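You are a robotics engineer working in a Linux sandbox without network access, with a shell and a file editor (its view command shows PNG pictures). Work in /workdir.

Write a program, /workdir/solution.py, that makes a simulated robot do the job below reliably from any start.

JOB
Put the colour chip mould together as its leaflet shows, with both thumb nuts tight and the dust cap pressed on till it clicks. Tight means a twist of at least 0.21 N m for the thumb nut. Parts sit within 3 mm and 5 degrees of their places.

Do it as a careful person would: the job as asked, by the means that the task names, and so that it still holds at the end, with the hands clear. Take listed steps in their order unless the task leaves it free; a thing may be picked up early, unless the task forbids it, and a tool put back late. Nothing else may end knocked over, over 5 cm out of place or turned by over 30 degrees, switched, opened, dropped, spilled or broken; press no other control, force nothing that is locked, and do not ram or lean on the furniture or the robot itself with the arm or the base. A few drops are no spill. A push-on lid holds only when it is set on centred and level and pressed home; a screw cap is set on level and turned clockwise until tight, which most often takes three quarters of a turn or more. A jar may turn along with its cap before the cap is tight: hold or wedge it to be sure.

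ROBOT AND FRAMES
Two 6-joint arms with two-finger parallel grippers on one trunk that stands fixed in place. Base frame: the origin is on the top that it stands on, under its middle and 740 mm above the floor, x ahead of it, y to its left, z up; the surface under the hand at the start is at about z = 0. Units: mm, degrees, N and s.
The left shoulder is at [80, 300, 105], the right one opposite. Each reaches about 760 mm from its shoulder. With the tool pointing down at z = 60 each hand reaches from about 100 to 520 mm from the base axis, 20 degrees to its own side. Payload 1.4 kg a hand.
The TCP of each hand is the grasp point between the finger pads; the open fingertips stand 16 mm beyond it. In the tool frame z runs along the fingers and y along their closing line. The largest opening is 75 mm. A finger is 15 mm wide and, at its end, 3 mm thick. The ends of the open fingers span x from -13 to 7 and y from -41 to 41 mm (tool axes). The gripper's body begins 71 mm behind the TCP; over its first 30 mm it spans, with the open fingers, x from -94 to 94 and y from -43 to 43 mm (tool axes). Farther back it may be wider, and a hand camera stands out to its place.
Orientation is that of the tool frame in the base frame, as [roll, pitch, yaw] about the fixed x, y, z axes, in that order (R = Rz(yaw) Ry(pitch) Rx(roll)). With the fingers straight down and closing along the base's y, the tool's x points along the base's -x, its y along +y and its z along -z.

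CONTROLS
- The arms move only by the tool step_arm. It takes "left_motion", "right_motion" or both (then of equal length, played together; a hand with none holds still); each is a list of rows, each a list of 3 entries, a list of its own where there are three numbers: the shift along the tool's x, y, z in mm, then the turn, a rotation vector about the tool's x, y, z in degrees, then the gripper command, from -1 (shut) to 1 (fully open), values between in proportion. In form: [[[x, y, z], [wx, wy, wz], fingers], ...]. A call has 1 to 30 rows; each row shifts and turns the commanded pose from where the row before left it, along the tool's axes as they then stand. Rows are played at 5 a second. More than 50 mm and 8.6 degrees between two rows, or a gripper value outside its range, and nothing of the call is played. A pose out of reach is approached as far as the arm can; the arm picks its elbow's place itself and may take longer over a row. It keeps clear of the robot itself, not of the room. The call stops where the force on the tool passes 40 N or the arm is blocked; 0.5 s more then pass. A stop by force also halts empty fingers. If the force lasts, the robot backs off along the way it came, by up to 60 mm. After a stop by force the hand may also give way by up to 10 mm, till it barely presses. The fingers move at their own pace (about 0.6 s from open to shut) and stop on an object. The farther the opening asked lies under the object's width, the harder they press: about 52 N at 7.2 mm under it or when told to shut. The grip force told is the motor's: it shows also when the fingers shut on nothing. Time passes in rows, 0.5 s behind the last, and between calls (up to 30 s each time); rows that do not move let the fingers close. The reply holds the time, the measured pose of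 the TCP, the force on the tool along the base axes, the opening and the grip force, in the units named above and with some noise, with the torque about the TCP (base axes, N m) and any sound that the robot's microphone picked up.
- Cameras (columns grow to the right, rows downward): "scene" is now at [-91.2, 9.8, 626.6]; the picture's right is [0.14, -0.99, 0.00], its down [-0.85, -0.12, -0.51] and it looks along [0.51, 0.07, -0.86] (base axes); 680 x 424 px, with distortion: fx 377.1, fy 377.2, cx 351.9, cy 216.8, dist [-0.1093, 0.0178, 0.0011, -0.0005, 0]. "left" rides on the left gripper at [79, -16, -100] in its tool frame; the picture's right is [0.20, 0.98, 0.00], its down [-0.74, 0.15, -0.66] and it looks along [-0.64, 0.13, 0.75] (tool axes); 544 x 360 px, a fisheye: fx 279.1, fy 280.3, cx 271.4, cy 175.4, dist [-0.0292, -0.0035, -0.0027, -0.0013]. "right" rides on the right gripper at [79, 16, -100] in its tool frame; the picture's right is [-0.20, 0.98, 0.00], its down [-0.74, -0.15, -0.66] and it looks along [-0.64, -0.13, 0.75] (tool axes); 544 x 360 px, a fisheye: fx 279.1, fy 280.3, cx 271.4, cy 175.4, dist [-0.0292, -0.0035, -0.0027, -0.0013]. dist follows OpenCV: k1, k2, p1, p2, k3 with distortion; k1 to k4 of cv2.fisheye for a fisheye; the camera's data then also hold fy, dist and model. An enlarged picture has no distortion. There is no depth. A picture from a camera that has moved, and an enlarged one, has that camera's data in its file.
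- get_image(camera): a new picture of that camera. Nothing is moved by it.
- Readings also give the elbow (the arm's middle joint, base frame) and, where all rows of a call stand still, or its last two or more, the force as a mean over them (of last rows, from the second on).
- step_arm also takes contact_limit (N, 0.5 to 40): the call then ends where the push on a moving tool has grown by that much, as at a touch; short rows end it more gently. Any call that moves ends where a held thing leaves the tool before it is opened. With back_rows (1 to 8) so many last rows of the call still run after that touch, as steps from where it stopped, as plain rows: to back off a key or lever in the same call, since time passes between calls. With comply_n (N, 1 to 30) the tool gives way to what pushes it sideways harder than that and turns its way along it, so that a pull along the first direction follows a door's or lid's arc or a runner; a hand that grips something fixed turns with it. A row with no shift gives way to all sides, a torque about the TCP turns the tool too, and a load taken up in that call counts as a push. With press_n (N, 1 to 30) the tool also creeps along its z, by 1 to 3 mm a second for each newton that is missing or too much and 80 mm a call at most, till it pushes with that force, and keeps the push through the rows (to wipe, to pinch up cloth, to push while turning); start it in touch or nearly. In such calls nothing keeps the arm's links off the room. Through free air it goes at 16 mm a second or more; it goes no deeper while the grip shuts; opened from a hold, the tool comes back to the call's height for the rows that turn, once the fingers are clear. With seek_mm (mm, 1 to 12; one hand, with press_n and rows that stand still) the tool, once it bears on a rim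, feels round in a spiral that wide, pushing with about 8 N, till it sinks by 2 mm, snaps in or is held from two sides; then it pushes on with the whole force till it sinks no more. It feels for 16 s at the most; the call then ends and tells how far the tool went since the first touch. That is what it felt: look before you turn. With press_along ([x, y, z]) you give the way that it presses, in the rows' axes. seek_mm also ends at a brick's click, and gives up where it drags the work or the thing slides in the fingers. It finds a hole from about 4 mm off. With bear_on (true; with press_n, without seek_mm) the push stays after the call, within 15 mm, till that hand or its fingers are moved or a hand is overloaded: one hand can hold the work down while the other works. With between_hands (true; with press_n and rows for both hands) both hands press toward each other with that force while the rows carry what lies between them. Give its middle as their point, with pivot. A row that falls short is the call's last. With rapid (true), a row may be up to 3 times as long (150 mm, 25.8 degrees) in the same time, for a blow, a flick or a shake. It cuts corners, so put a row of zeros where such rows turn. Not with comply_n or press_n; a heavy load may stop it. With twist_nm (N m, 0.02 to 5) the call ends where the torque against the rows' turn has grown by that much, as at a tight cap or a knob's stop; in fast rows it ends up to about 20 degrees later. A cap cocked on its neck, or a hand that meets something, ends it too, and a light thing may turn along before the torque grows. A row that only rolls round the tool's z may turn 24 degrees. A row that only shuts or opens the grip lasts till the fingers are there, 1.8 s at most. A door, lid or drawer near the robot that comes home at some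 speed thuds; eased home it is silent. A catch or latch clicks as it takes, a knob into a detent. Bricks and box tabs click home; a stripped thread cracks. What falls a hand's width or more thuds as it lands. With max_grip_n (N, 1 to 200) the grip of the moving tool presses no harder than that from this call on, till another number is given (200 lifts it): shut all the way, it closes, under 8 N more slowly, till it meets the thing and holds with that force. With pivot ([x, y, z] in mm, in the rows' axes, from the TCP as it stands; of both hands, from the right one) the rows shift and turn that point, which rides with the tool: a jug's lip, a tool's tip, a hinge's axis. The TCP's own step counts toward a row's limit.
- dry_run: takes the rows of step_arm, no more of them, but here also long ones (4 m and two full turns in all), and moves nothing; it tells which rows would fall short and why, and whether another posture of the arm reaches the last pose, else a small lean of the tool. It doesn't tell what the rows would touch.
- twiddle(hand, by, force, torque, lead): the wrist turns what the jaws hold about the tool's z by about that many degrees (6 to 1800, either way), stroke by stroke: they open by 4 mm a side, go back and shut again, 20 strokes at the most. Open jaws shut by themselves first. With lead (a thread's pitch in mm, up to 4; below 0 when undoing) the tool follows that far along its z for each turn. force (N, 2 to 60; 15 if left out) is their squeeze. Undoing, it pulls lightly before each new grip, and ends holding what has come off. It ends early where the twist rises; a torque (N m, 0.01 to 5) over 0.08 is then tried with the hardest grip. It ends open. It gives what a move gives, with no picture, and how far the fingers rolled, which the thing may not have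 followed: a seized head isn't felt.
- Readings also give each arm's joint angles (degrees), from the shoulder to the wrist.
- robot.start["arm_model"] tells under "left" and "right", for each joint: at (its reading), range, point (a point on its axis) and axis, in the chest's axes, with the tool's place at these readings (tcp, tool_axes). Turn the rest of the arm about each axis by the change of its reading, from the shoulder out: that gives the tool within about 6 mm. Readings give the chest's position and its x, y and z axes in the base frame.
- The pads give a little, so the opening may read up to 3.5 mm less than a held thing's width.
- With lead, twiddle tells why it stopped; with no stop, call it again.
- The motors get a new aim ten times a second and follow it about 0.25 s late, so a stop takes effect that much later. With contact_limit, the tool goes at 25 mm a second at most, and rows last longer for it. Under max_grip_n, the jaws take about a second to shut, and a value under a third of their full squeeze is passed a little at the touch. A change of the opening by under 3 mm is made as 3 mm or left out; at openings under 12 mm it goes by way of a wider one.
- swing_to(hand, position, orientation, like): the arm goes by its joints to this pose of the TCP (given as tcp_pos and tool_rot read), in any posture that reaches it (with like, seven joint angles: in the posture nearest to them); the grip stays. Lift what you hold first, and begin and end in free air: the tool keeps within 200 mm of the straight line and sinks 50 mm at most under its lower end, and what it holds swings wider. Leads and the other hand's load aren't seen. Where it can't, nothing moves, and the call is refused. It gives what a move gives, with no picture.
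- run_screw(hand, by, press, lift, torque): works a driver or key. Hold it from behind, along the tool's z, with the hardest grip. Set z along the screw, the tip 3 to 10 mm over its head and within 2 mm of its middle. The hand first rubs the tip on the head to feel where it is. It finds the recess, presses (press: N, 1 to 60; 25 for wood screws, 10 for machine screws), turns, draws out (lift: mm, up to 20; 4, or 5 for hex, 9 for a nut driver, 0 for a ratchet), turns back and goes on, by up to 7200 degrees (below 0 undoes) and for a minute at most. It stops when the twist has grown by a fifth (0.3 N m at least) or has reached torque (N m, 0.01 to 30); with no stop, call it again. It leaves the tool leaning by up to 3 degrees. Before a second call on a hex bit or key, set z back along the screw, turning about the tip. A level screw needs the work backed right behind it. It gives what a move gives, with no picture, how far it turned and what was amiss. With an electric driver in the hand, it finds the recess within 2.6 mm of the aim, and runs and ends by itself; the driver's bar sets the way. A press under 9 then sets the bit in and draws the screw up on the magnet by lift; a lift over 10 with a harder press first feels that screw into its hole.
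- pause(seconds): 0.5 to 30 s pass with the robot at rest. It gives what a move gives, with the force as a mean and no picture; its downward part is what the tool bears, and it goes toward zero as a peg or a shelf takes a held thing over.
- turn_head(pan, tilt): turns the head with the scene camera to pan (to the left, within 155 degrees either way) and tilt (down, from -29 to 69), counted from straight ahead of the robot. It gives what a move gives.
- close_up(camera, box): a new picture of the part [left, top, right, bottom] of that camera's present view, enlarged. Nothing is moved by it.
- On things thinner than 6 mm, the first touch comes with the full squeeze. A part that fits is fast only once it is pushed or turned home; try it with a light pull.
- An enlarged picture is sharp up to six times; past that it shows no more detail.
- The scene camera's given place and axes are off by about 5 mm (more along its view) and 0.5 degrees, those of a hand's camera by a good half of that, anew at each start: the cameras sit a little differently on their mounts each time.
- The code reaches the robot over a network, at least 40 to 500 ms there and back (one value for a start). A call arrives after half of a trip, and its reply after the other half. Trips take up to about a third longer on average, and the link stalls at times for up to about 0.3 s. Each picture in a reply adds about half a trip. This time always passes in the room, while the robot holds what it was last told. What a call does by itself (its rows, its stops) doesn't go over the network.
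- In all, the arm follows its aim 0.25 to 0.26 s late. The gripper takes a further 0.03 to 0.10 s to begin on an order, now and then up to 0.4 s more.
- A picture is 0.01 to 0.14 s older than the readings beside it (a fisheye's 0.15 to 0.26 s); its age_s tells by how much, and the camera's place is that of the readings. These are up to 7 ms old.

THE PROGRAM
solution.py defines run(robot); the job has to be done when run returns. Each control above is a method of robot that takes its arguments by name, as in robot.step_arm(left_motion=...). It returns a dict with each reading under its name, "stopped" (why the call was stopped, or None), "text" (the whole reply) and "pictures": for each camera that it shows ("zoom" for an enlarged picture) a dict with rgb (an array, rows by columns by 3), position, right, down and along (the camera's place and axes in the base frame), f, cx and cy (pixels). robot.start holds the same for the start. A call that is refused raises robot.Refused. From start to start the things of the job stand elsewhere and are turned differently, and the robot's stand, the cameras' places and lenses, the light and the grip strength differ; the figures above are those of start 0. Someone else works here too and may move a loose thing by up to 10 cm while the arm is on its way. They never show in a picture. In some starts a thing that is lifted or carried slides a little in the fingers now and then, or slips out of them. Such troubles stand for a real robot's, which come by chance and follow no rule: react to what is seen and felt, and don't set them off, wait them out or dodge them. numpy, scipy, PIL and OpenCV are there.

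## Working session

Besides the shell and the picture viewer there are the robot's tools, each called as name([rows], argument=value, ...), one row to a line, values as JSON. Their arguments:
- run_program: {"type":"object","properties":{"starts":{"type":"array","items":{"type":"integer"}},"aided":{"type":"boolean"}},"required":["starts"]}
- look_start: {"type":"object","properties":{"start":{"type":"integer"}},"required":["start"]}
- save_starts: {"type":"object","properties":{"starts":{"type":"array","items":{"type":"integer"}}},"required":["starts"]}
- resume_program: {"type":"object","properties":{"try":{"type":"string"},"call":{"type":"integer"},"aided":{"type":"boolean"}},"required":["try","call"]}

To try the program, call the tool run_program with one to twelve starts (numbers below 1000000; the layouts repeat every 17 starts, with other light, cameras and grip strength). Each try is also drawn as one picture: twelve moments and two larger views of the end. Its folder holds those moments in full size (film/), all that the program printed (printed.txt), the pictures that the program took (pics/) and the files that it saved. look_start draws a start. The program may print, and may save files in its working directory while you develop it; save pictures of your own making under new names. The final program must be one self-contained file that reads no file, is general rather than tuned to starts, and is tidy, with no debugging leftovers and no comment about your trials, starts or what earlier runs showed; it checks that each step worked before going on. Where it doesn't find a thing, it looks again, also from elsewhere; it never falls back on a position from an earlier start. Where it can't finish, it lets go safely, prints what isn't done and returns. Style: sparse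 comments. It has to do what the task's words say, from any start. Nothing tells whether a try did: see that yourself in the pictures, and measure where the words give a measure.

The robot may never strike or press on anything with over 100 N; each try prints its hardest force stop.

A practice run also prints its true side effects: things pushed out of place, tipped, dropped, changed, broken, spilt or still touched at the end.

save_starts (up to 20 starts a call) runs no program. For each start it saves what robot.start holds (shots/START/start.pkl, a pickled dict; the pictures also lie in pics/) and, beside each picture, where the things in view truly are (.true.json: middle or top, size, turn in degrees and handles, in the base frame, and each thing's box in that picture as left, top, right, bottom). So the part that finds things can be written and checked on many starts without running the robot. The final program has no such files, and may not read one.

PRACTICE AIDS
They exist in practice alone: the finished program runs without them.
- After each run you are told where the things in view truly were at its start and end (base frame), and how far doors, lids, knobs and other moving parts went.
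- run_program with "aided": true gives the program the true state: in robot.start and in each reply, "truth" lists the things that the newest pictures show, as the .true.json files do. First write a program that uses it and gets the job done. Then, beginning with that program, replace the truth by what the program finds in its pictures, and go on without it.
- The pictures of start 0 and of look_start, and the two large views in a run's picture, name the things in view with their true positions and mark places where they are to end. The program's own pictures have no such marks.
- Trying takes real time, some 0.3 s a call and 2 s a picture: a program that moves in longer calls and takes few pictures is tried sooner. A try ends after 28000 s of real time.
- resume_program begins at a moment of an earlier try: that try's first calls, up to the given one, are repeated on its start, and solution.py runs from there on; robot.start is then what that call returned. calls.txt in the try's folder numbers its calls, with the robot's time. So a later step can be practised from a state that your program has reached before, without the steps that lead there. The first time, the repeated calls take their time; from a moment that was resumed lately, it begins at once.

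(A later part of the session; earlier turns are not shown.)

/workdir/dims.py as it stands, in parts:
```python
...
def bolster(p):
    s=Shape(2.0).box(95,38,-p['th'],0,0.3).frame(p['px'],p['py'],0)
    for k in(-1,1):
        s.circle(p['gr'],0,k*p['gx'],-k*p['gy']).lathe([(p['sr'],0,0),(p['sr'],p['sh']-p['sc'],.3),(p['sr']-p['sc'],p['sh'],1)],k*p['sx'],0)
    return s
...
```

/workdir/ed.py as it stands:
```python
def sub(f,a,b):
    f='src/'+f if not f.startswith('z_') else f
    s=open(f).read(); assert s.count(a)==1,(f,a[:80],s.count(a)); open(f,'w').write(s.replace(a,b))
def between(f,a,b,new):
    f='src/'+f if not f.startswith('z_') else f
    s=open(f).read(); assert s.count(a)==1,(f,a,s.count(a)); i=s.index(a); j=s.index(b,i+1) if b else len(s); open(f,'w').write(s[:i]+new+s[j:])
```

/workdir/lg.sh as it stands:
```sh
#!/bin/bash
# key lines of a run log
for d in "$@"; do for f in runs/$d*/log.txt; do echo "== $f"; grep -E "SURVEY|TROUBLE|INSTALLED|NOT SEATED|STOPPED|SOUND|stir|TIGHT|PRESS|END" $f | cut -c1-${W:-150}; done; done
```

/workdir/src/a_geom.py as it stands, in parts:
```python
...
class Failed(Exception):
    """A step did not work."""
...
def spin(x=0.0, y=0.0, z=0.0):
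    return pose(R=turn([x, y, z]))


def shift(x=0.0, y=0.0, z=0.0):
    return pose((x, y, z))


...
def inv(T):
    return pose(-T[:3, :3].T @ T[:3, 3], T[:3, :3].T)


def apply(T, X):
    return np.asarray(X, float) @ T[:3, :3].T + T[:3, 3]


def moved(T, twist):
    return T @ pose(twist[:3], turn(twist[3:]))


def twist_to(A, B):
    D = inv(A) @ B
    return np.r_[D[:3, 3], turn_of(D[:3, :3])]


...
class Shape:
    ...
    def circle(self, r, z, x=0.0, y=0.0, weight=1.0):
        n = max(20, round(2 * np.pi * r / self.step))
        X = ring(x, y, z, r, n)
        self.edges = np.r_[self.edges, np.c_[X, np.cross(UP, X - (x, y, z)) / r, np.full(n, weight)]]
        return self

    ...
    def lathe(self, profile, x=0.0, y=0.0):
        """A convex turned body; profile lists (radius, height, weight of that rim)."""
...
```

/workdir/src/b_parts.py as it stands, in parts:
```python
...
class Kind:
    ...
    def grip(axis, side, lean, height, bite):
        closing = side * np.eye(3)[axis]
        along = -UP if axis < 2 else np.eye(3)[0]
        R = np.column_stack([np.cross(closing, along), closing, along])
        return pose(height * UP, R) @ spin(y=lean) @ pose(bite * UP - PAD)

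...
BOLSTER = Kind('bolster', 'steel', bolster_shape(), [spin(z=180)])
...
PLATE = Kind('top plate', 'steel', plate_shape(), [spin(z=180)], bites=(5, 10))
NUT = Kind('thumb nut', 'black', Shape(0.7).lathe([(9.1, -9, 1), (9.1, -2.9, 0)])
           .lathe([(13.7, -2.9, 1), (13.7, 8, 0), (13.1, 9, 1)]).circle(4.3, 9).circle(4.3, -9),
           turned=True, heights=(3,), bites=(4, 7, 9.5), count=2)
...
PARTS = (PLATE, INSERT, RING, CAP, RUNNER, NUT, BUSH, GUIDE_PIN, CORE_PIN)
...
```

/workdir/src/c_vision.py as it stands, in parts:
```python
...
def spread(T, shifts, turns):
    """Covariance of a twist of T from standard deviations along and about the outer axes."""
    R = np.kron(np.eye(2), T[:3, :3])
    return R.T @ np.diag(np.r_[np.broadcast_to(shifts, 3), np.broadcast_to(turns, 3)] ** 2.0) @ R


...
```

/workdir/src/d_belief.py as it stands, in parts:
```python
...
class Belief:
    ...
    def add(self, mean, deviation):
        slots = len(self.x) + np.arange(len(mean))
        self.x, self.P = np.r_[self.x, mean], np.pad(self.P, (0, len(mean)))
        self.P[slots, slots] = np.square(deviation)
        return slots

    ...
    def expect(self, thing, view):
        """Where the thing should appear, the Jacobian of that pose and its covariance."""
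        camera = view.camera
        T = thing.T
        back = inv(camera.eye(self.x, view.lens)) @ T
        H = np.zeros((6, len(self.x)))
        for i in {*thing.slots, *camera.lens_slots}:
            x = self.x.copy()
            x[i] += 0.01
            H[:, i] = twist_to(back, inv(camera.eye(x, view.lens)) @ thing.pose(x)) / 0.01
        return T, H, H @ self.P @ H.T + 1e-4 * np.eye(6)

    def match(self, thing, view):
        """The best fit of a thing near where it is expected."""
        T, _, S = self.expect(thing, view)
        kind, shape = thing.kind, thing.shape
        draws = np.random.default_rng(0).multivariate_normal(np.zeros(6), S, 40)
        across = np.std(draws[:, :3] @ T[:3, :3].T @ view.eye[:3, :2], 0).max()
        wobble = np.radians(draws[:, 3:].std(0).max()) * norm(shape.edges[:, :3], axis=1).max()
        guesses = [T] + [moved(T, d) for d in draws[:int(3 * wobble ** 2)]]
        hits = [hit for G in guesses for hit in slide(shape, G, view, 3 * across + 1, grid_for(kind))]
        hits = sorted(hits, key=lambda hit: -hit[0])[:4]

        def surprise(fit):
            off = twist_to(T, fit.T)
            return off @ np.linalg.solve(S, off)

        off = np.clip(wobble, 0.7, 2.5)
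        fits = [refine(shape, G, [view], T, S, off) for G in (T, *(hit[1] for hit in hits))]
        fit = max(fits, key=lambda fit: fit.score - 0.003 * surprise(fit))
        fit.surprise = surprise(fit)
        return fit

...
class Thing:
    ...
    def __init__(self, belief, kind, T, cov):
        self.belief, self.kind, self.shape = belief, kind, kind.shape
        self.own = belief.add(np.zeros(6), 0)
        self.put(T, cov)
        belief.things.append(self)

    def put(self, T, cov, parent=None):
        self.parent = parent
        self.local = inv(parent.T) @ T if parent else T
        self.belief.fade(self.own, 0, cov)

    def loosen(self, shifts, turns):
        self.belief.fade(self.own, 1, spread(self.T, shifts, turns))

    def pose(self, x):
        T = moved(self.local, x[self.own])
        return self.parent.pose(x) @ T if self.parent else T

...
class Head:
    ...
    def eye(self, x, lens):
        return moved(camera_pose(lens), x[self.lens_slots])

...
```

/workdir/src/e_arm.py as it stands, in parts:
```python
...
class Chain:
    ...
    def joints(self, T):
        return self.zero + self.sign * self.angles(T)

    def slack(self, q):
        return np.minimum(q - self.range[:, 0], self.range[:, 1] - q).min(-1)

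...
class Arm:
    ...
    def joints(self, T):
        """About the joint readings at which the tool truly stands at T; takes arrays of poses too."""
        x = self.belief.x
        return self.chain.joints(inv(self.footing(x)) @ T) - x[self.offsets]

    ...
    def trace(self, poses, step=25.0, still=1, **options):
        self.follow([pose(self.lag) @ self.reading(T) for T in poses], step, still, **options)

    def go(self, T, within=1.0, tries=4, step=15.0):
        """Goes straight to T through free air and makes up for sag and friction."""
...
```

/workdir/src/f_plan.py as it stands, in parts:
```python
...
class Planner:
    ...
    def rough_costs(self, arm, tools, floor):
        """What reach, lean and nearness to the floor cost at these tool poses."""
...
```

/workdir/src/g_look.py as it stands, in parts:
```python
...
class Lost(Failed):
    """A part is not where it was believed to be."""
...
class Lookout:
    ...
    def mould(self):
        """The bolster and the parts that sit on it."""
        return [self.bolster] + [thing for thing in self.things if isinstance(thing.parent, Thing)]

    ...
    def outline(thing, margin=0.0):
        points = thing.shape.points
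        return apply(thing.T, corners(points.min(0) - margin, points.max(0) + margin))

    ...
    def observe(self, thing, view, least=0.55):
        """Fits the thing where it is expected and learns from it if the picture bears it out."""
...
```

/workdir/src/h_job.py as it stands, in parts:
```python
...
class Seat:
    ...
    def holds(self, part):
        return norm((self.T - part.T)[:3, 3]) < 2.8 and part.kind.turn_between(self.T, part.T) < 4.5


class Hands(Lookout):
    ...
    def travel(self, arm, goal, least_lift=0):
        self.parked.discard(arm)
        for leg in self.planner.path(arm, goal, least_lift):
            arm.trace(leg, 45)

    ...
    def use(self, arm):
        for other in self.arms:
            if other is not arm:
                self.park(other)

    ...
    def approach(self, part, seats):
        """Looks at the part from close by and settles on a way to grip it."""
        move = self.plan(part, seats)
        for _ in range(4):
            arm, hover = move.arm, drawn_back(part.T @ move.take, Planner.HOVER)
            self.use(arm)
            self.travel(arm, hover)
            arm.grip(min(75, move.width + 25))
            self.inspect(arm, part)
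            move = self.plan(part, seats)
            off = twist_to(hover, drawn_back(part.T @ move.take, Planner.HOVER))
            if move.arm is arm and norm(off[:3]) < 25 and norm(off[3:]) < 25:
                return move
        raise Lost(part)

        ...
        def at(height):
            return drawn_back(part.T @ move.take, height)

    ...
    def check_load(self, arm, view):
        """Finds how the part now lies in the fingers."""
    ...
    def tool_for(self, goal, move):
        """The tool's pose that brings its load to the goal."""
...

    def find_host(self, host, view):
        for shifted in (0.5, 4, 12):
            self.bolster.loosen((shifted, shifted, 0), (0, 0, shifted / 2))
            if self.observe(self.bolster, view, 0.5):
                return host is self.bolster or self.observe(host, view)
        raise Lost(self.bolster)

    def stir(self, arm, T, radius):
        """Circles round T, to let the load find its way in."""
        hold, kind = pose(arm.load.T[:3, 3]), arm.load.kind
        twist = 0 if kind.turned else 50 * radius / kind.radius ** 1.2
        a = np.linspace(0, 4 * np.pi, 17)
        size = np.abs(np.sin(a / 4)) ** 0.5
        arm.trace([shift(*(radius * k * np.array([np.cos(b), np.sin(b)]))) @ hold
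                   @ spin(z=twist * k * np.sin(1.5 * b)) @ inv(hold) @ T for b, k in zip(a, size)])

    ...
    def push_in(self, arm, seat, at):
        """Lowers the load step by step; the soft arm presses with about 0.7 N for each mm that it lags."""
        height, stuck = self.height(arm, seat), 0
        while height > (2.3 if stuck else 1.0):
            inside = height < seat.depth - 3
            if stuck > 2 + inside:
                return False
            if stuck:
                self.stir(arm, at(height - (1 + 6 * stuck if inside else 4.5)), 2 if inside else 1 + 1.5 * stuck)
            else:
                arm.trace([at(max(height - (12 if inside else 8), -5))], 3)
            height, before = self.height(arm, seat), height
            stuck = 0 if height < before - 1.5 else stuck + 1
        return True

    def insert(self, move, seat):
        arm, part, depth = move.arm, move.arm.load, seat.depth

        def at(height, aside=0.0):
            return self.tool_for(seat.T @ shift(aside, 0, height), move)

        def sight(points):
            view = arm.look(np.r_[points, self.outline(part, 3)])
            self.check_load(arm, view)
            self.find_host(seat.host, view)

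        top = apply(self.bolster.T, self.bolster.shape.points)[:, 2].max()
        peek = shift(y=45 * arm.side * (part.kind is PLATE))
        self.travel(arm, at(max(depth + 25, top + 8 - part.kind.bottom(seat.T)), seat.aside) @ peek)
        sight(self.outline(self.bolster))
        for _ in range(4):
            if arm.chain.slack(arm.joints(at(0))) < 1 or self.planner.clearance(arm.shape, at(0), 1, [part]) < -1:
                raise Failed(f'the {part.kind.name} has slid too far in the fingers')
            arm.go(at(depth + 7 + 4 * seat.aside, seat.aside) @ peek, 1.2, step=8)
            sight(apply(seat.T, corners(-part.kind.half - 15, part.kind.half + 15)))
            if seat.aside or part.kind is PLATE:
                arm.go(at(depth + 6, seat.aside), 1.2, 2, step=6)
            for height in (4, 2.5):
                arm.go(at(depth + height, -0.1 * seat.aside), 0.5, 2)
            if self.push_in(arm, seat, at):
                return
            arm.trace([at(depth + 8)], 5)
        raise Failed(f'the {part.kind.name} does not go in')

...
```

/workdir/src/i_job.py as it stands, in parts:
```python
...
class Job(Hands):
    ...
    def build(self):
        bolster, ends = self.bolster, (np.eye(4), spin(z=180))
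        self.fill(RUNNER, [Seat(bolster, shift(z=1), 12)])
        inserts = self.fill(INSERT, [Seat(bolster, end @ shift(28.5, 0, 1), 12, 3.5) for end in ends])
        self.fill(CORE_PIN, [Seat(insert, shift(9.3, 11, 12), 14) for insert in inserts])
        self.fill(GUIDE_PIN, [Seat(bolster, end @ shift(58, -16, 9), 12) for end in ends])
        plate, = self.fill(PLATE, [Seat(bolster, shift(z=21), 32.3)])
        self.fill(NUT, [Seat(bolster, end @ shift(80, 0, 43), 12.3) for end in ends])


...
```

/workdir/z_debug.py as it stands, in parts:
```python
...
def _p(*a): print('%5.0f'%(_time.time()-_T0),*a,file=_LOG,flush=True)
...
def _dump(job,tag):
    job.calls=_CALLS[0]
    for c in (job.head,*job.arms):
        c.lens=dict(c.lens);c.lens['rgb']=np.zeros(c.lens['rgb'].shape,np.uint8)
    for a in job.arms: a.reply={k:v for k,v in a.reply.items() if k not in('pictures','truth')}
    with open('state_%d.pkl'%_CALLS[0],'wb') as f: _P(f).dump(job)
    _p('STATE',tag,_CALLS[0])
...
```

```bash
cd /workdir && grep -v "  go \|  grip \| back " runs/017_start22/log.txt | cut -c1-170 | awk 'NR<22 || /TRUTH/ || /thumb nut score/' | head -60; tail -22 runs/017_start22/log.txt | cut -c1-170
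```

```text
    0 [[ 152.7  141.8  131.   120.3  109.9   99.7   89.6   79.8   70.1   60.6   51.2   41.9   32.7   23.6   14.5    5.5   -3.5  -12.6  -21.7  -30.8  -40.   -49.3  -58.8  
  -118.9 -129.6 -140.5 -151.5 -162.6 -173.8  175.   163.8]
 [ -34.7  -23.8  -13.    -2.3    8.1   14.7   13.7   12.7   11.6   10.5    9.4    8.4    7.5    6.7    6.2    6.     6.     6.3    6.9    7.7    8.6    9.7   10.8   11.9 
    -0.9  -11.6  -22.5  -33.5  -44.6  -55.8  -57.   -45.8]]
   21   o1 thumb nut score 0.73 seen 158 sur 1 d [-0.8  0.6 -0.4] [-0.  -0.3 -0.1] at [246.9 -65.1  74. ]
   26 gripped off [ 0.1 -0.   1.8] rolllag 0.1 F [0.2, -0.3, 1.0] M [-0.04, 0.01, 0.0] 26.9 21.2
   40 turned off [-2.3 -0.3  2. ] rolllag 0.6 F [0.5, -1.4, 0.6] M [0.06, 0.04, 0.02] 26.7 20.8
   44   TRUTH [('ster', [245.0, 15.0, 42.0], -90.0), (' nut', [245.0, -65.0, 74.0], 140.0), (' nut', [245.0, 95.0, 74.0], -95.0)]
   49   o2 thumb nut score 0.76 seen 155 sur 2 d [ 1.5  0.9 -0.7] [-0.1 -0.   0.2] at [248.8 -64.4  73.5]
   55 gripped off [ 0.1 -0.1  0.6] rolllag -0.0 F [-1.1, 0.2, 0.0] M [-0.14, -0.05, -0.04] 26.7 21.0
   72 turned off [-1.5 -0.   0.6] rolllag 0.8 F [-0.6, -0.5, 0.3] M [-0.09, -0.11, -0.01] 26.7 20.7
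   76   TRUTH [('ster', [245.0, 15.0, 42.0], -90.0), (' nut', [245.0, -65.0, 73.0], -17.0), (' nut', [245.0, 95.0, 74.0], -95.0)]
   81   o3 thumb nut score 0.75 seen 155 sur 1 d [ 0.7  0.2 -0.5] [-0.1  0.1  0.1] at [248.5 -64.7  73.3]
   86 gripped off [ 0.2 -0.1 -0.2] rolllag -0.0 F [-0.9, -1.1, 0.2] M [0.19, 0.04, 0.0] 27.1 23.2
  104 turned off [-2.9 -0.4 -0.1] rolllag 0.3 F [-2.3, 1.9, -0.1] M [-0.05, 0.02, 0.05] 27.1 23.2
  106   TRUTH [('ster', [245.0, 15.0, 42.0], -90.0), (' nut', [245.0, -65.0, 73.0], -175.0), (' nut', [245.0, 95.0, 74.0], -95.0)]
  111   o4 thumb nut score 0.76 seen 155 sur 1 d [ 0.7  0.6 -0.9] [0.  0.  0.1] at [248.6 -64.3  72.6]
  116 gripped off [ 0.6  0.2 -0.8] rolllag 0.0 F [-0.8, 0.9, -0.5] M [-0.1, 0.0, 0.03] 27.3 22.3
  133 turned off [-2.4 -0.6 -0.1] rolllag 0.7 F [0.5, -1.4, 1.2] M [-0.05, -0.02, 0.03] 27.1 20.8
  137   TRUTH [('ster', [245.0, 15.0, 42.0], -90.0), (' nut', [245.0, -65.0, 72.0], 24.0), (' nut', [245.0, 95.0, 74.0], -95.0)]
  143   o5 thumb nut score 0.74 seen 155 sur 1 d [ 0.3  0.4 -1. ] [ 0. -0.  0.] at [248.3 -64.3  72.2]
  170   TRUTH [('ster', [245.0, 15.0, 42.0], -90.0), (' nut', [245.0, -65.0, 72.0], -135.0), (' nut', [245.0, 95.0, 74.0], -95.0)]
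  176   o6 thumb nut score 0.77 seen 155 sur 1 d [ 0.7  0.1 -0.9] [-0.  -0.   0.1] at [248.8 -64.6  71.7]
  203   TRUTH [('ster', [245.0, 15.0, 42.0], -90.0), (' nut', [245.0, -65.0, 71.0], 67.0), (' nut', [245.0, 95.0, 74.0], -95.0)]
  209   o7 thumb nut score 0.79 seen 155 sur 1 d [ 0.5  0.2 -1. ] [-0.  -0.   0.1] at [248.6 -64.5  71.1]
  233   TRUTH [('ster', [245.0, 15.0, 42.0], -90.0), (' nut', [245.0, -65.0, 71.0], -93.0), (' nut', [245.0, 95.0, 74.0], -95.0)]
  239   o8 thumb nut score 0.77 seen 155 sur 1 d [ 0.2  0.4 -0.9] [ 0. -0.  0.] at [248.4 -64.3  70.5]
  264   TRUTH [('ster', [245.0, 15.0, 42.0], -90.0), (' nut', [245.0, -65.0, 70.0], 106.0), (' nut', [245.0, 95.0, 74.0], -95.0)]
  269   o9 thumb nut score 0.80 seen 155 sur 1 d [ 0.2  0.1 -1.1] [-0.  0.  0.] at [248.4 -64.5  69.9]
  296   TRUTH [('ster', [245.0, 15.0, 42.0], -90.0), (' nut', [245.0, -65.0, 69.0], -51.0), (' nut', [245.0, 95.0, 74.0], -95.0)]
  301   o10 thumb nut score 0.80 seen 155 sur 1 d [ 0.5  0.2 -0.7] [-0.  -0.   0.1] at [248.8 -64.3  69.5]
  323   TRUTH [('ster', [245.0, 15.0, 42.0], -90.0), (' nut', [245.0, -65.0, 69.0], 150.0), (' nut', [245.0, 95.0, 74.0], -95.0)]
  329   o11 thumb nut score 0.80 seen 155 sur 1 d [ 0.4  0.3 -1.1] [-0.  -0.   0.1] at [248.7 -64.3  68.7]
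  358   TRUTH [('ster', [245.0, 15.0, 42.0], -90.0), (' nut', [245.0, -65.0, 68.0], -12.0), (' nut', [245.0, 95.0, 74.0], -95.0)]
  363   o12 thumb nut score 0.81 seen 155 sur 0 d [-0.   0.3 -0.7] [0.1 0.1 0. ] at [248.3 -64.2  68.4]
  388   TRUTH [('ster', [245.0, 15.0, 42.0], -90.0), (' nut', [245.0, -65.0, 68.0], -168.0), (' nut', [245.0, 95.0, 74.0], -95.0)]
  394   o13 thumb nut score 0.79 seen 149 sur 2 d [ 0.5 -0.1 -1.1] [-0.1 -0.   0.1] at [248.8 -64.6  67.7]
  471   TRUTH [('ster', [245.0, 15.0, 42.0], -90.0), (' nut', [246.0, -65.0, 67.0], 36.0), (' nut', [245.0, 95.0, 74.0], -95.0)]
  476   o14 thumb nut score 0.78 seen 144 sur 1 d [ 0.6  0.2 -0.9] [-0.  -0.   0.1] at [248.9 -64.3  67. ]
  562   TRUTH [('ster', [246.0, 15.0, 42.0], -90.0), (' nut', [246.0, -65.0, 67.0], -124.0), (' nut', [245.0, 95.0, 74.0], -95.0)]
  566   o15 thumb nut score 0.76 seen 142 sur 1 d [ 0.4  0.  -0.5] [-0.1 -0.   0. ] at [248.8 -64.4  66.8]
  662   TRUTH [('ster', [246.0, 15.0, 42.0], -90.0), (' nut', [246.0, -65.0, 66.0], 76.0), (' nut', [245.0, 95.0, 74.0], -95.0)]
  668   o16 thumb nut score 0.74 seen 141 sur 1 d [ 0.8  0.3 -0.9] [-0.  -0.   0.1] at [249.2 -64.2  66. ]
  769   TRUTH [('ster', [246.0, 15.0, 42.0], -90.0), (' nut', [246.0, -65.0, 66.0], -77.0), (' nut', [246.0, 95.0, 74.0], -95.0)]
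  775   o17 thumb nut score 0.77 seen 140 sur 1 d [ 0.9  0.3 -0.9] [0.  0.  0.1] at [249.3 -64.1  65.5]
  887   TRUTH [('ster', [246.0, 15.0, 42.0], -90.0), (' nut', [246.0, -65.0, 65.0], 136.0), (' nut', [246.0, 95.0, 76.0], -95.0)]
  892   o18 thumb nut score 0.74 seen 140 sur 2 d [ 1.1  0.5 -0.9] [0.  0.  0.2] at [249.6 -64.   65.1]
  878   at 72 off [-2.4 -0.9  0.5] rolllag 1.8 F [-0.1, 0.3, 0.9] M [-0.16, -0.04, 0.08] 26.5 22.3
  883   at 80 off [-3.  -0.6  0.5] rolllag 1.7 F [-0.1, -0.2, 1.1] M [-0.16, -0.01, 0.1] 26.5 21.8
  886   grip left 38 -> 38.4 0.2
  887   TRUTH [('ster', [246.0, 15.0, 42.0], -90.0), (' nut', [246.0, -65.0, 65.0], 136.0), (' nut', [246.0, 95.0, 76.0], -95.0)]
  891 back off [-1.  -0.3 -2.1] rolllag -0.1 F [2.5, -3.0, 0.0] M [0.0, 0.04, -0.04] 38.4 0.0
  892   o18 thumb nut score 0.74 seen 140 sur 2 d [ 1.1  0.5 -0.9] [0.  0.  0.2] at [249.6 -64.   65.1]
  899   go [248.5 -64.4  77.7] miss [ 0.1 -0.6  0. ] [ 0.4 -0.3  0.1] lag [-2.9 -4.9  5.5]
  902   grip left 0 -> 27.1 20.6
  902 gripped off [ 0.  -0.3  2.9] rolllag 0.2 F [-0.9, 0.4, -0.7] M [-0.09, -0.03, -0.02] 27.1 20.6
  908   at -72 off [-0.6 -0.6  2.6] rolllag 1.3 F [-1.1, 1.2, 0.0] M [-0.15, -0.03, 0.06] 26.9 23.5
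  913   at -64 off [-0.3 -0.7  2.6] rolllag 1.4 F [-1.2, 1.0, -0.2] M [0.01, 0.01, 0.09] 26.9 23.2
  917   at -56 off [-0.8 -1.2  2.6] rolllag 1.4 F [-1.2, 1.6, -0.9] M [-0.13, 0.01, 0.08] 26.9 23.2
  921   at -48 off [-0.7 -1.4  2.5] rolllag 1.5 F [-0.9, 1.0, 0.1] M [-0.12, 0.02, 0.04] 26.7 23.2
  926   at -40 off [-0.4 -1.8  2.6] rolllag 1.8 F [-0.2, 0.8, 0.7] M [-0.13, -0.01, 0.02] 26.5 21.4
  931   at -32 off [-0.1 -2.2  2.6] rolllag 2.1 F [0.1, 0.2, 0.0] M [0.05, -0.01, 0.1] 26.5 22.1
  935   at -24 off [-0.2 -2.8  2.7] rolllag 3.1 F [-1.0, 0.1, 0.7] M [0.09, 0.03, 0.31] 26.5 21.0
  939   at -16 off [ 0.4 -4.2  2.7] rolllag 3.2 F [-1.5, -0.5, 0.5] M [0.15, -0.09, 0.24] 26.9 23.9
  945   at -8 off [ 0.2 -6.   2.8] rolllag 1.5 F [-3.8, 2.1, 0.3] M [-0.01, -0.08, 0.11] 26.5 21.3
  951   at 0 off [ 1.  -7.5  3.1] rolllag 2.2 F [-0.3, -1.0, -1.1] M [0.04, -0.11, 0.22] 26.0 23.0
  956   at 8 off [ 0.9 -9.9  3. ] rolllag 0.7 F [-0.4, -0.8, -0.3] M [-0.01, -0.1, 0.02] 23.7 21.7
  960   at 16 off [  0.2 -10.7   3.2] rolllag 1.4 F [-1.8, -1.2, 0.0] M [0.0, -0.12, 0.11] 23.3 22.5
  966   STOPPED stopped in row 4 (left hand): the held thing left the tool; the commanded pose is now the measured one
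```

View /workdir/runs/017_start22/film.png

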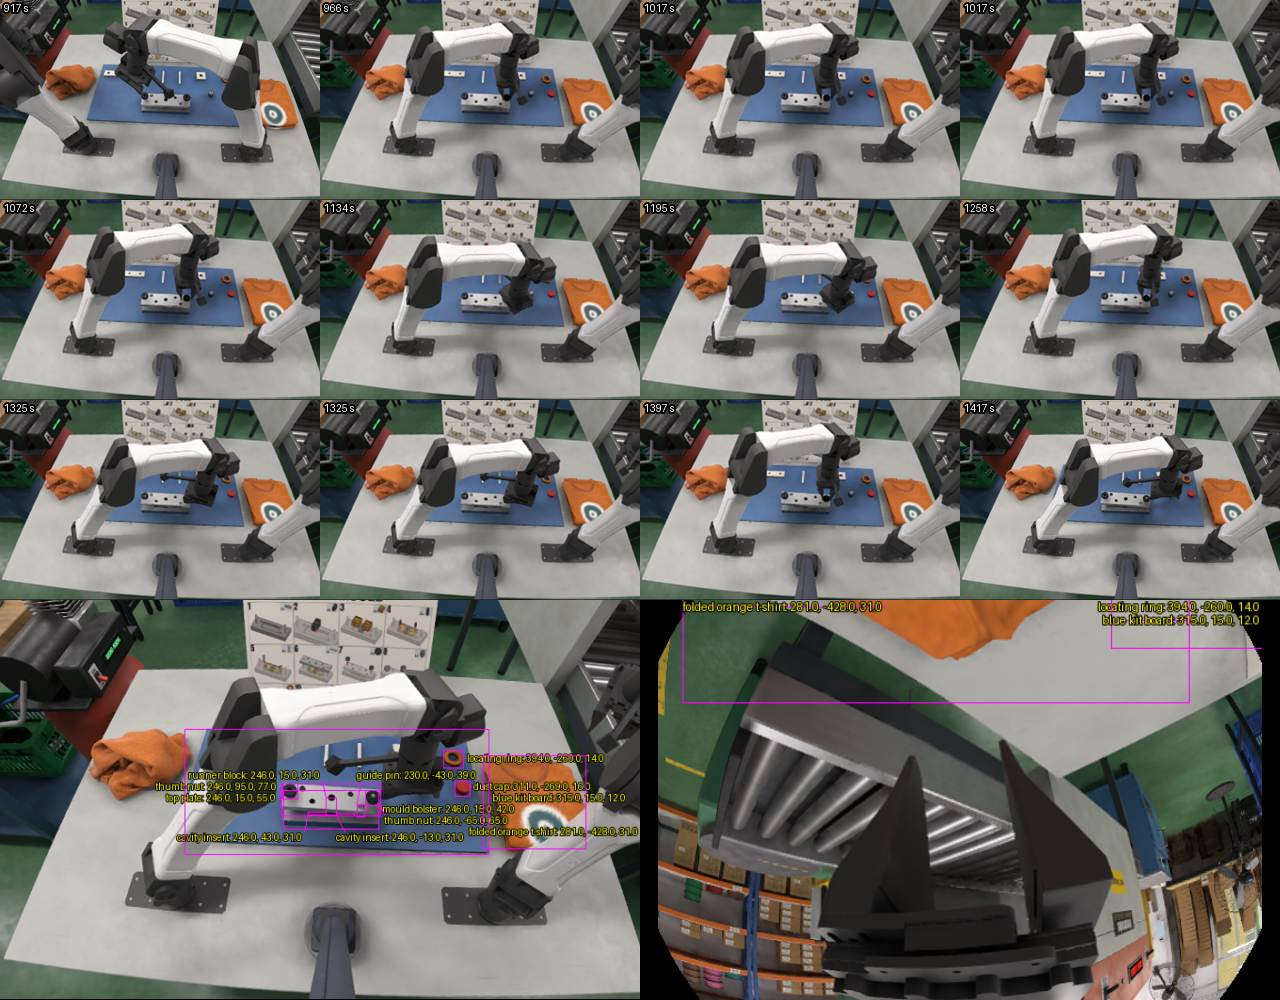

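```bash
cd /workdir
python3 - <<'E'
from ed import *
between('d_belief.py','        camera = view.camera\n        T = thing.T','    def match(','''        def seen(x):
            T = inv(view.camera.eye(x, view.lens)) @ thing.pose(x)
            return pose(T[:3, 3] * (1 + x[thing.shrink]), T[:3, :3])

        T, H = seen(self.x), np.zeros((6, len(self.x)))
        for i in {*thing.slots, *thing.shrink, *view.camera.lens_slots}:
            x = self.x.copy()
            x[i] += 0.01
            H[:, i] = twist_to(T, seen(x)) / 0.01
        return view.eye @ T, H, H @ self.P @ H.T + 1e-4 * np.eye(6)

''')
sub('d_belief.py','''        self.own = belief.add(np.zeros(6), 0)
''','''        self.own = belief.add(np.zeros(6), 0)
        self.shrink = belief.add([0], 0.25 / kind.radius * (kind in PARTS))  # it may look smaller than its model
''')
between('h_job.py','    def find_host(','    def stir(','''    def sight_mould(self, view, host=None):
        """Learns from the view where the mould stands, and a host part on it."""
        for shifted in (0.5, 4, 12):
            self.bolster.loosen((shifted, shifted, 0), (0, 0, shifted / 2))
            if any([self.observe(thing, view, 0.5) for thing in self.mould()[::-1] if thing.kind in (PLATE, BOLSTER)]):
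                return host and host.kind not in (PLATE, BOLSTER) and self.observe(host, view)
        raise Lost(self.bolster)

''')
sub('h_job.py','''            self.check_load(arm, view)
            self.find_host(seat.host, view)''','''            self.check_load(arm, view)
            self.sight_mould(view, seat.host)''')
sub('h_job.py','''        self.find_host(seat.host, view)
        if self.observe(part, view) and seat.holds(part):
            seat.part = part
''','''        self.sight_mould(view, seat.host)
        if self.observe(part, view) and seat.holds(part):
            off = twist_to(nearest, part.T) * (0.6, 0.6, 0, 0, 0, 0.6)
            part.put(moved(nearest, off), spread(nearest, (0.4, 0.4, 0.2), (0.2, 0.2, 0.5)), seat.host)
            seat.part = part
''')
sub('h_job.py',"        for _ in range(4):\n            if arm.chain.slack(arm.joints(at(0)))","        for offset in ((0, 0), (1.6, 0), (-1.6, 0), (0, 0), (0, 1.3), (0, -1.3), (3, 0), (-3, 0)):\n            if arm.chain.slack(arm.joints(at(0)))")
sub('h_job.py','''            return self.tool_for(seat.T @ shift(aside, 0, height), move)
''','''            return self.tool_for(seat.T @ shift(aside, 0, height), move) @ shift(*offset)
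''')
sub('h_job.py',"        peek = shift(y=45 * arm.side * (part.kind is PLATE))\n","        peek, offset = shift(y=45 * arm.side * (part.kind is PLATE)), (0, 0)\n")
sub('h_job.py',"if stuck > 2 + inside:","if stuck > (3 if inside else 1):")
sub('h_job.py',"2 if inside else 1 + 1.5 * stuck)","2 if inside else 3.5)")
sub('i_job.py',"shift(80, 0, 43), 12.3)","shift(80, 0, 44.4), 10.9)")
sub('b_parts.py',"""(9.1, -2.9, 0)])
           .lathe([(13.7, -2.9, 1), (13.7, 8, 0), (13.1, 9, 1)]).circle(4.3, 9).circle(4.3, -9)""","""(9.1, -2.9, 0)])
           .lathe([(13.6, -2.9, 1), (13.6, 8, 0), (12.9, 9, 1)]).circle(4.2, 9).circle(4.2, -9)""")
s=open('src/h_job.py').read()
s+='''
    def face_axis(self, T, span):
        """The arm that best points down the z axis of T, its pose there, and how far it can roll either way."""
        options = []
        for arm in self.arms:
            tools = np.array([T @ spin(y=180) @ spin(z=a) for a in range(0, 360, 10)])
            costs = self.planner.rough_costs(arm, tools, -100) + (arm in self.parked)
            for i in np.argsort(np.abs(arm.joints(tools)[:, 5]))[:13]:
                for n in range(span // 10 + 1):
                    worst = costs[np.arange(i - n, i + n + 1) % 36].max()
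                    options.append((worst - 2 * n, arm, tools[i], 10 * n))
        cost, *best = min(options, key=lambda option: option[0])
        if not np.isfinite(cost):
            raise Failed('no hand reaches the mould from above')
        return best
'''
open('src/h_job.py','w').write(s)
E
cat > src/h_nuts.py <<'E'


class Nut:
    """A thumb nut on its stud, and the arm's hold on it."""
    PITCH = 1.25

    def __init__(self, hands, part):
        self.hands, self.part, self.turned = hands, part, 0.0
        self.arm = self.facing = self.span = None

    def tool(self, roll):
        return pose(apply(self.part.T, (0, 0, 12)), self.facing[:3, :3]) @ spin(z=roll)

    def look(self):
        view = self.arm.look(self.hands.outline(self.part, 40))
        self.hands.sight_mould(view)
        self.part.loosen((0, 0, 0.3), 0)
        if not self.hands.observe(self.part, view, 0.5):
            raise Failed('a thumb nut is not seen on its stud')

    def reach(self):
        self.arm, self.facing, self.span = self.hands.face_axis(self.part.T @ shift(z=12), 100)
        self.hands.use(self.arm)
        self.arm.grip(39)
        self.hands.travel(self.arm, self.tool(-self.span) @ shift(z=-30))
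        self.look()
        self.arm.go(self.tool(-self.span) @ shift(z=-14), 1.5)

    def leave(self):
        self.arm.grip(39)
        self.arm.trace([self.arm.T @ shift(z=-35)], 10)

    @property
    def roll(self):
        return twist_to(self.facing, self.arm.T)[5]

    def swing_to(self, roll, **options):
        rolls = np.linspace(self.roll, roll, int(abs(roll - self.roll) / 7.5) + 2)[1:]
        self.arm.trace([self.tool(a) for a in rolls], **options)

    def note(self, by):
        self.turned += by
        self.part.local = shift(z=-self.PITCH * by / 360) @ self.part.local

    def seize(self, squeeze):
        arm = self.arm
        if self.roll > 5 - self.span:
            arm.grip(39)
            self.swing_to(-self.span)
        arm.lag = arm.lag * (0, 0, 1)
        arm.go(self.tool(-self.span), 1.5, 3)
        arm.grip(0, squeeze)
        if abs(arm.opening - 26.5) > 2.5:
            raise Failed('a thumb nut is not in the fingers')

    def wind(self, to):
        """Spins the nut down till it has turned that far in all."""
        while self.turned < to - 8:
            self.seize(25)
            start = self.roll
            try:
                self.swing_to(min(self.span, start + to - self.turned), twist_nm=0.25)
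            finally:
                self.note(self.roll - start)
E
mv src/h_nuts.py src/h_znuts.py
cat > z_exp.py <<'E'

def _truth(job,arm):
    th=job.robot.get_image(camera=arm.name)['truth']
    _p('  TRUTH',[(t['name'][-4:],t['centre'],t.get('yaw')) for t in th if t['name'] in ('thumb nut','mould bolster','top plate')])
def _steps(job,n,limit,step=6,most=25):
    n.reach();n.seize(200);arm=n.arm;start=n.roll;_truth(job,arm)
    for i in range(1,most):
        arm.trace([n.tool(start+step*i)],still=2);M=arm.reply[arm.name+'_ft_torque']
        _p('   turned %.1f'%(n.turned+n.roll-start),'off',arm.T[:3,3]-n.tool(0)[:3,3],'rolllag %.1f'%twist_to(arm.read,arm.aim)[5],'F',arm.reply[arm.name+'_contact_force'],'M',M,arm.opening)
        if M[2]>limit: break
    _truth(job,arm);n.note(n.roll-start);n.leave();_truth(job,arm)
def _resumed(job):
    for t in job.belief.things: t.shrink=job.belief.add([0],0.25/t.kind.radius*(t.kind in PARTS))
    job.nuts=A,B=[Nut(job,p) for p in job.done['thumb nut']]
    for n in job.nuts:
        n.reach();_p('ARM',n.arm.name,n.span);_truth(job,n.arm);n.wind(2090);n.arm.grip(39);n.look();_p('TURNED',n.turned,n.part.local[:3,3]);_truth(job,n.arm);n.leave()
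    _dump(job,'wound')
    _steps(job,B,.25);_steps(job,A,.45);_steps(job,B,.45,3);_steps(job,A,.45,3)
    _dump(job,'tight')
    _steps(job,A,1.2,3)
    _p('shrink',[(t.kind.name,round(100*job.belief.x[t.shrink][0],1)) for t in job.things if t.kind in PARTS])
E
./build.sh z_debug.py z_exp.py z_state.py
```

```text
(no output)
```

resume_program(try="015_start22", call=544, aided=true)

```text
start 22: the program ran to its end; ended at 1627 s after 322 calls; force stops 0; side effects: none; picture: runs/018_start22/film.png
truly, at the start (base frame, mm): mould bolster middle [245.0, 15.0, 42.0], turned -90.0 degrees; cavity insert middle [325.0, 260.0, 21.0], turned 32.0 degrees; guide pin middle [438.0, 51.0, 29.0], turned -82.0 degrees; core pin middle [457.0, 313.0, 23.0], turned 85.0 degrees; cavity insert middle [331.0, 187.0, 21.0], turned -41.0 degrees; guide pin middle [450.0, 135.0, 29.0], turned -58.0 degrees; core pin middle [471.0, 221.0, 15.0], turned 32.0 degrees; runner block middle [89.0, 58.0, 13.0], turned -96.0 degrees; top plate middle [390.0, -5.0, 23.0], turned -90.0 degrees; sprue bush middle [299.0, -175.0, 25.0], turned -95.0 degrees; locating ring middle [394.0, -260.0, 14.0], turned -96.0 degrees; dust cap middle [311.0, -269.0, 16.0], turned -100.0 degrees; thumb nut middle [156.0, -70.0, 10.0], turned -94.0 degrees; thumb nut middle [213.0, -179.0, 17.0], turned -178.0 degrees; orange t-shirt middle [353.0, 464.0, 32.0], its own corners (two of the hem, then the upper outer ends) [[393.0, 417.0, 2.0], [353.0, 481.0, 1.0], [372.0, 575.0, 7.0], [422.0, 495.0, 13.0]], the middle of its top edge [374.0, 584.0, 4.0], 19% lying open; folded orange t-shirt middle [281.0, -428.0, 31.0], turned -89.0 degrees
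truly, at the end (base frame, mm): mould bolster middle [245.0, 15.0, 42.0], turned -91.0 degrees; guide pin middle [228.0, -43.0, 39.0], turned -106.0 degrees; core pin middle [234.0, 52.0, 42.0], turned 78.0 degrees; cavity insert middle [245.0, 43.0, 31.0], turned 89.0 degrees; guide pin middle [262.0, 73.0, 39.0], turned -119.0 degrees; core pin middle [255.0, -23.0, 42.0], turned -58.0 degrees; runner block middle [245.0, 15.0, 31.0], turned -91.0 degrees; top plate middle [245.0, 15.0, 51.0], turned -91.0 degrees; sprue bush middle [299.0, -175.0, 25.0], turned -95.0 degrees; locating ring middle [394.0, -260.0, 14.0], turned -96.0 degrees; dust cap middle [311.0, -269.0, 16.0], turned -100.0 degrees; thumb nut middle [244.0, -65.0, 67.0], turned -96.0 degrees; thumb nut middle [246.0, 95.0, 67.0], turned -139.0 degrees; blue kit board middle [315.0, 15.0, 12.0], turned -90.0 degrees; folded orange t-shirt middle [281.0, -428.0, 31.0], turned -89.0 degrees; folded orange t-shirt middle [279.0, -436.0, 10.0], turned -91.0 degrees
truly, parts that move: air compressor power switch turns from 0 (shut) to 50 (open) degrees: -0 at the start, -0 to -0 on the way, -0 at the end
```

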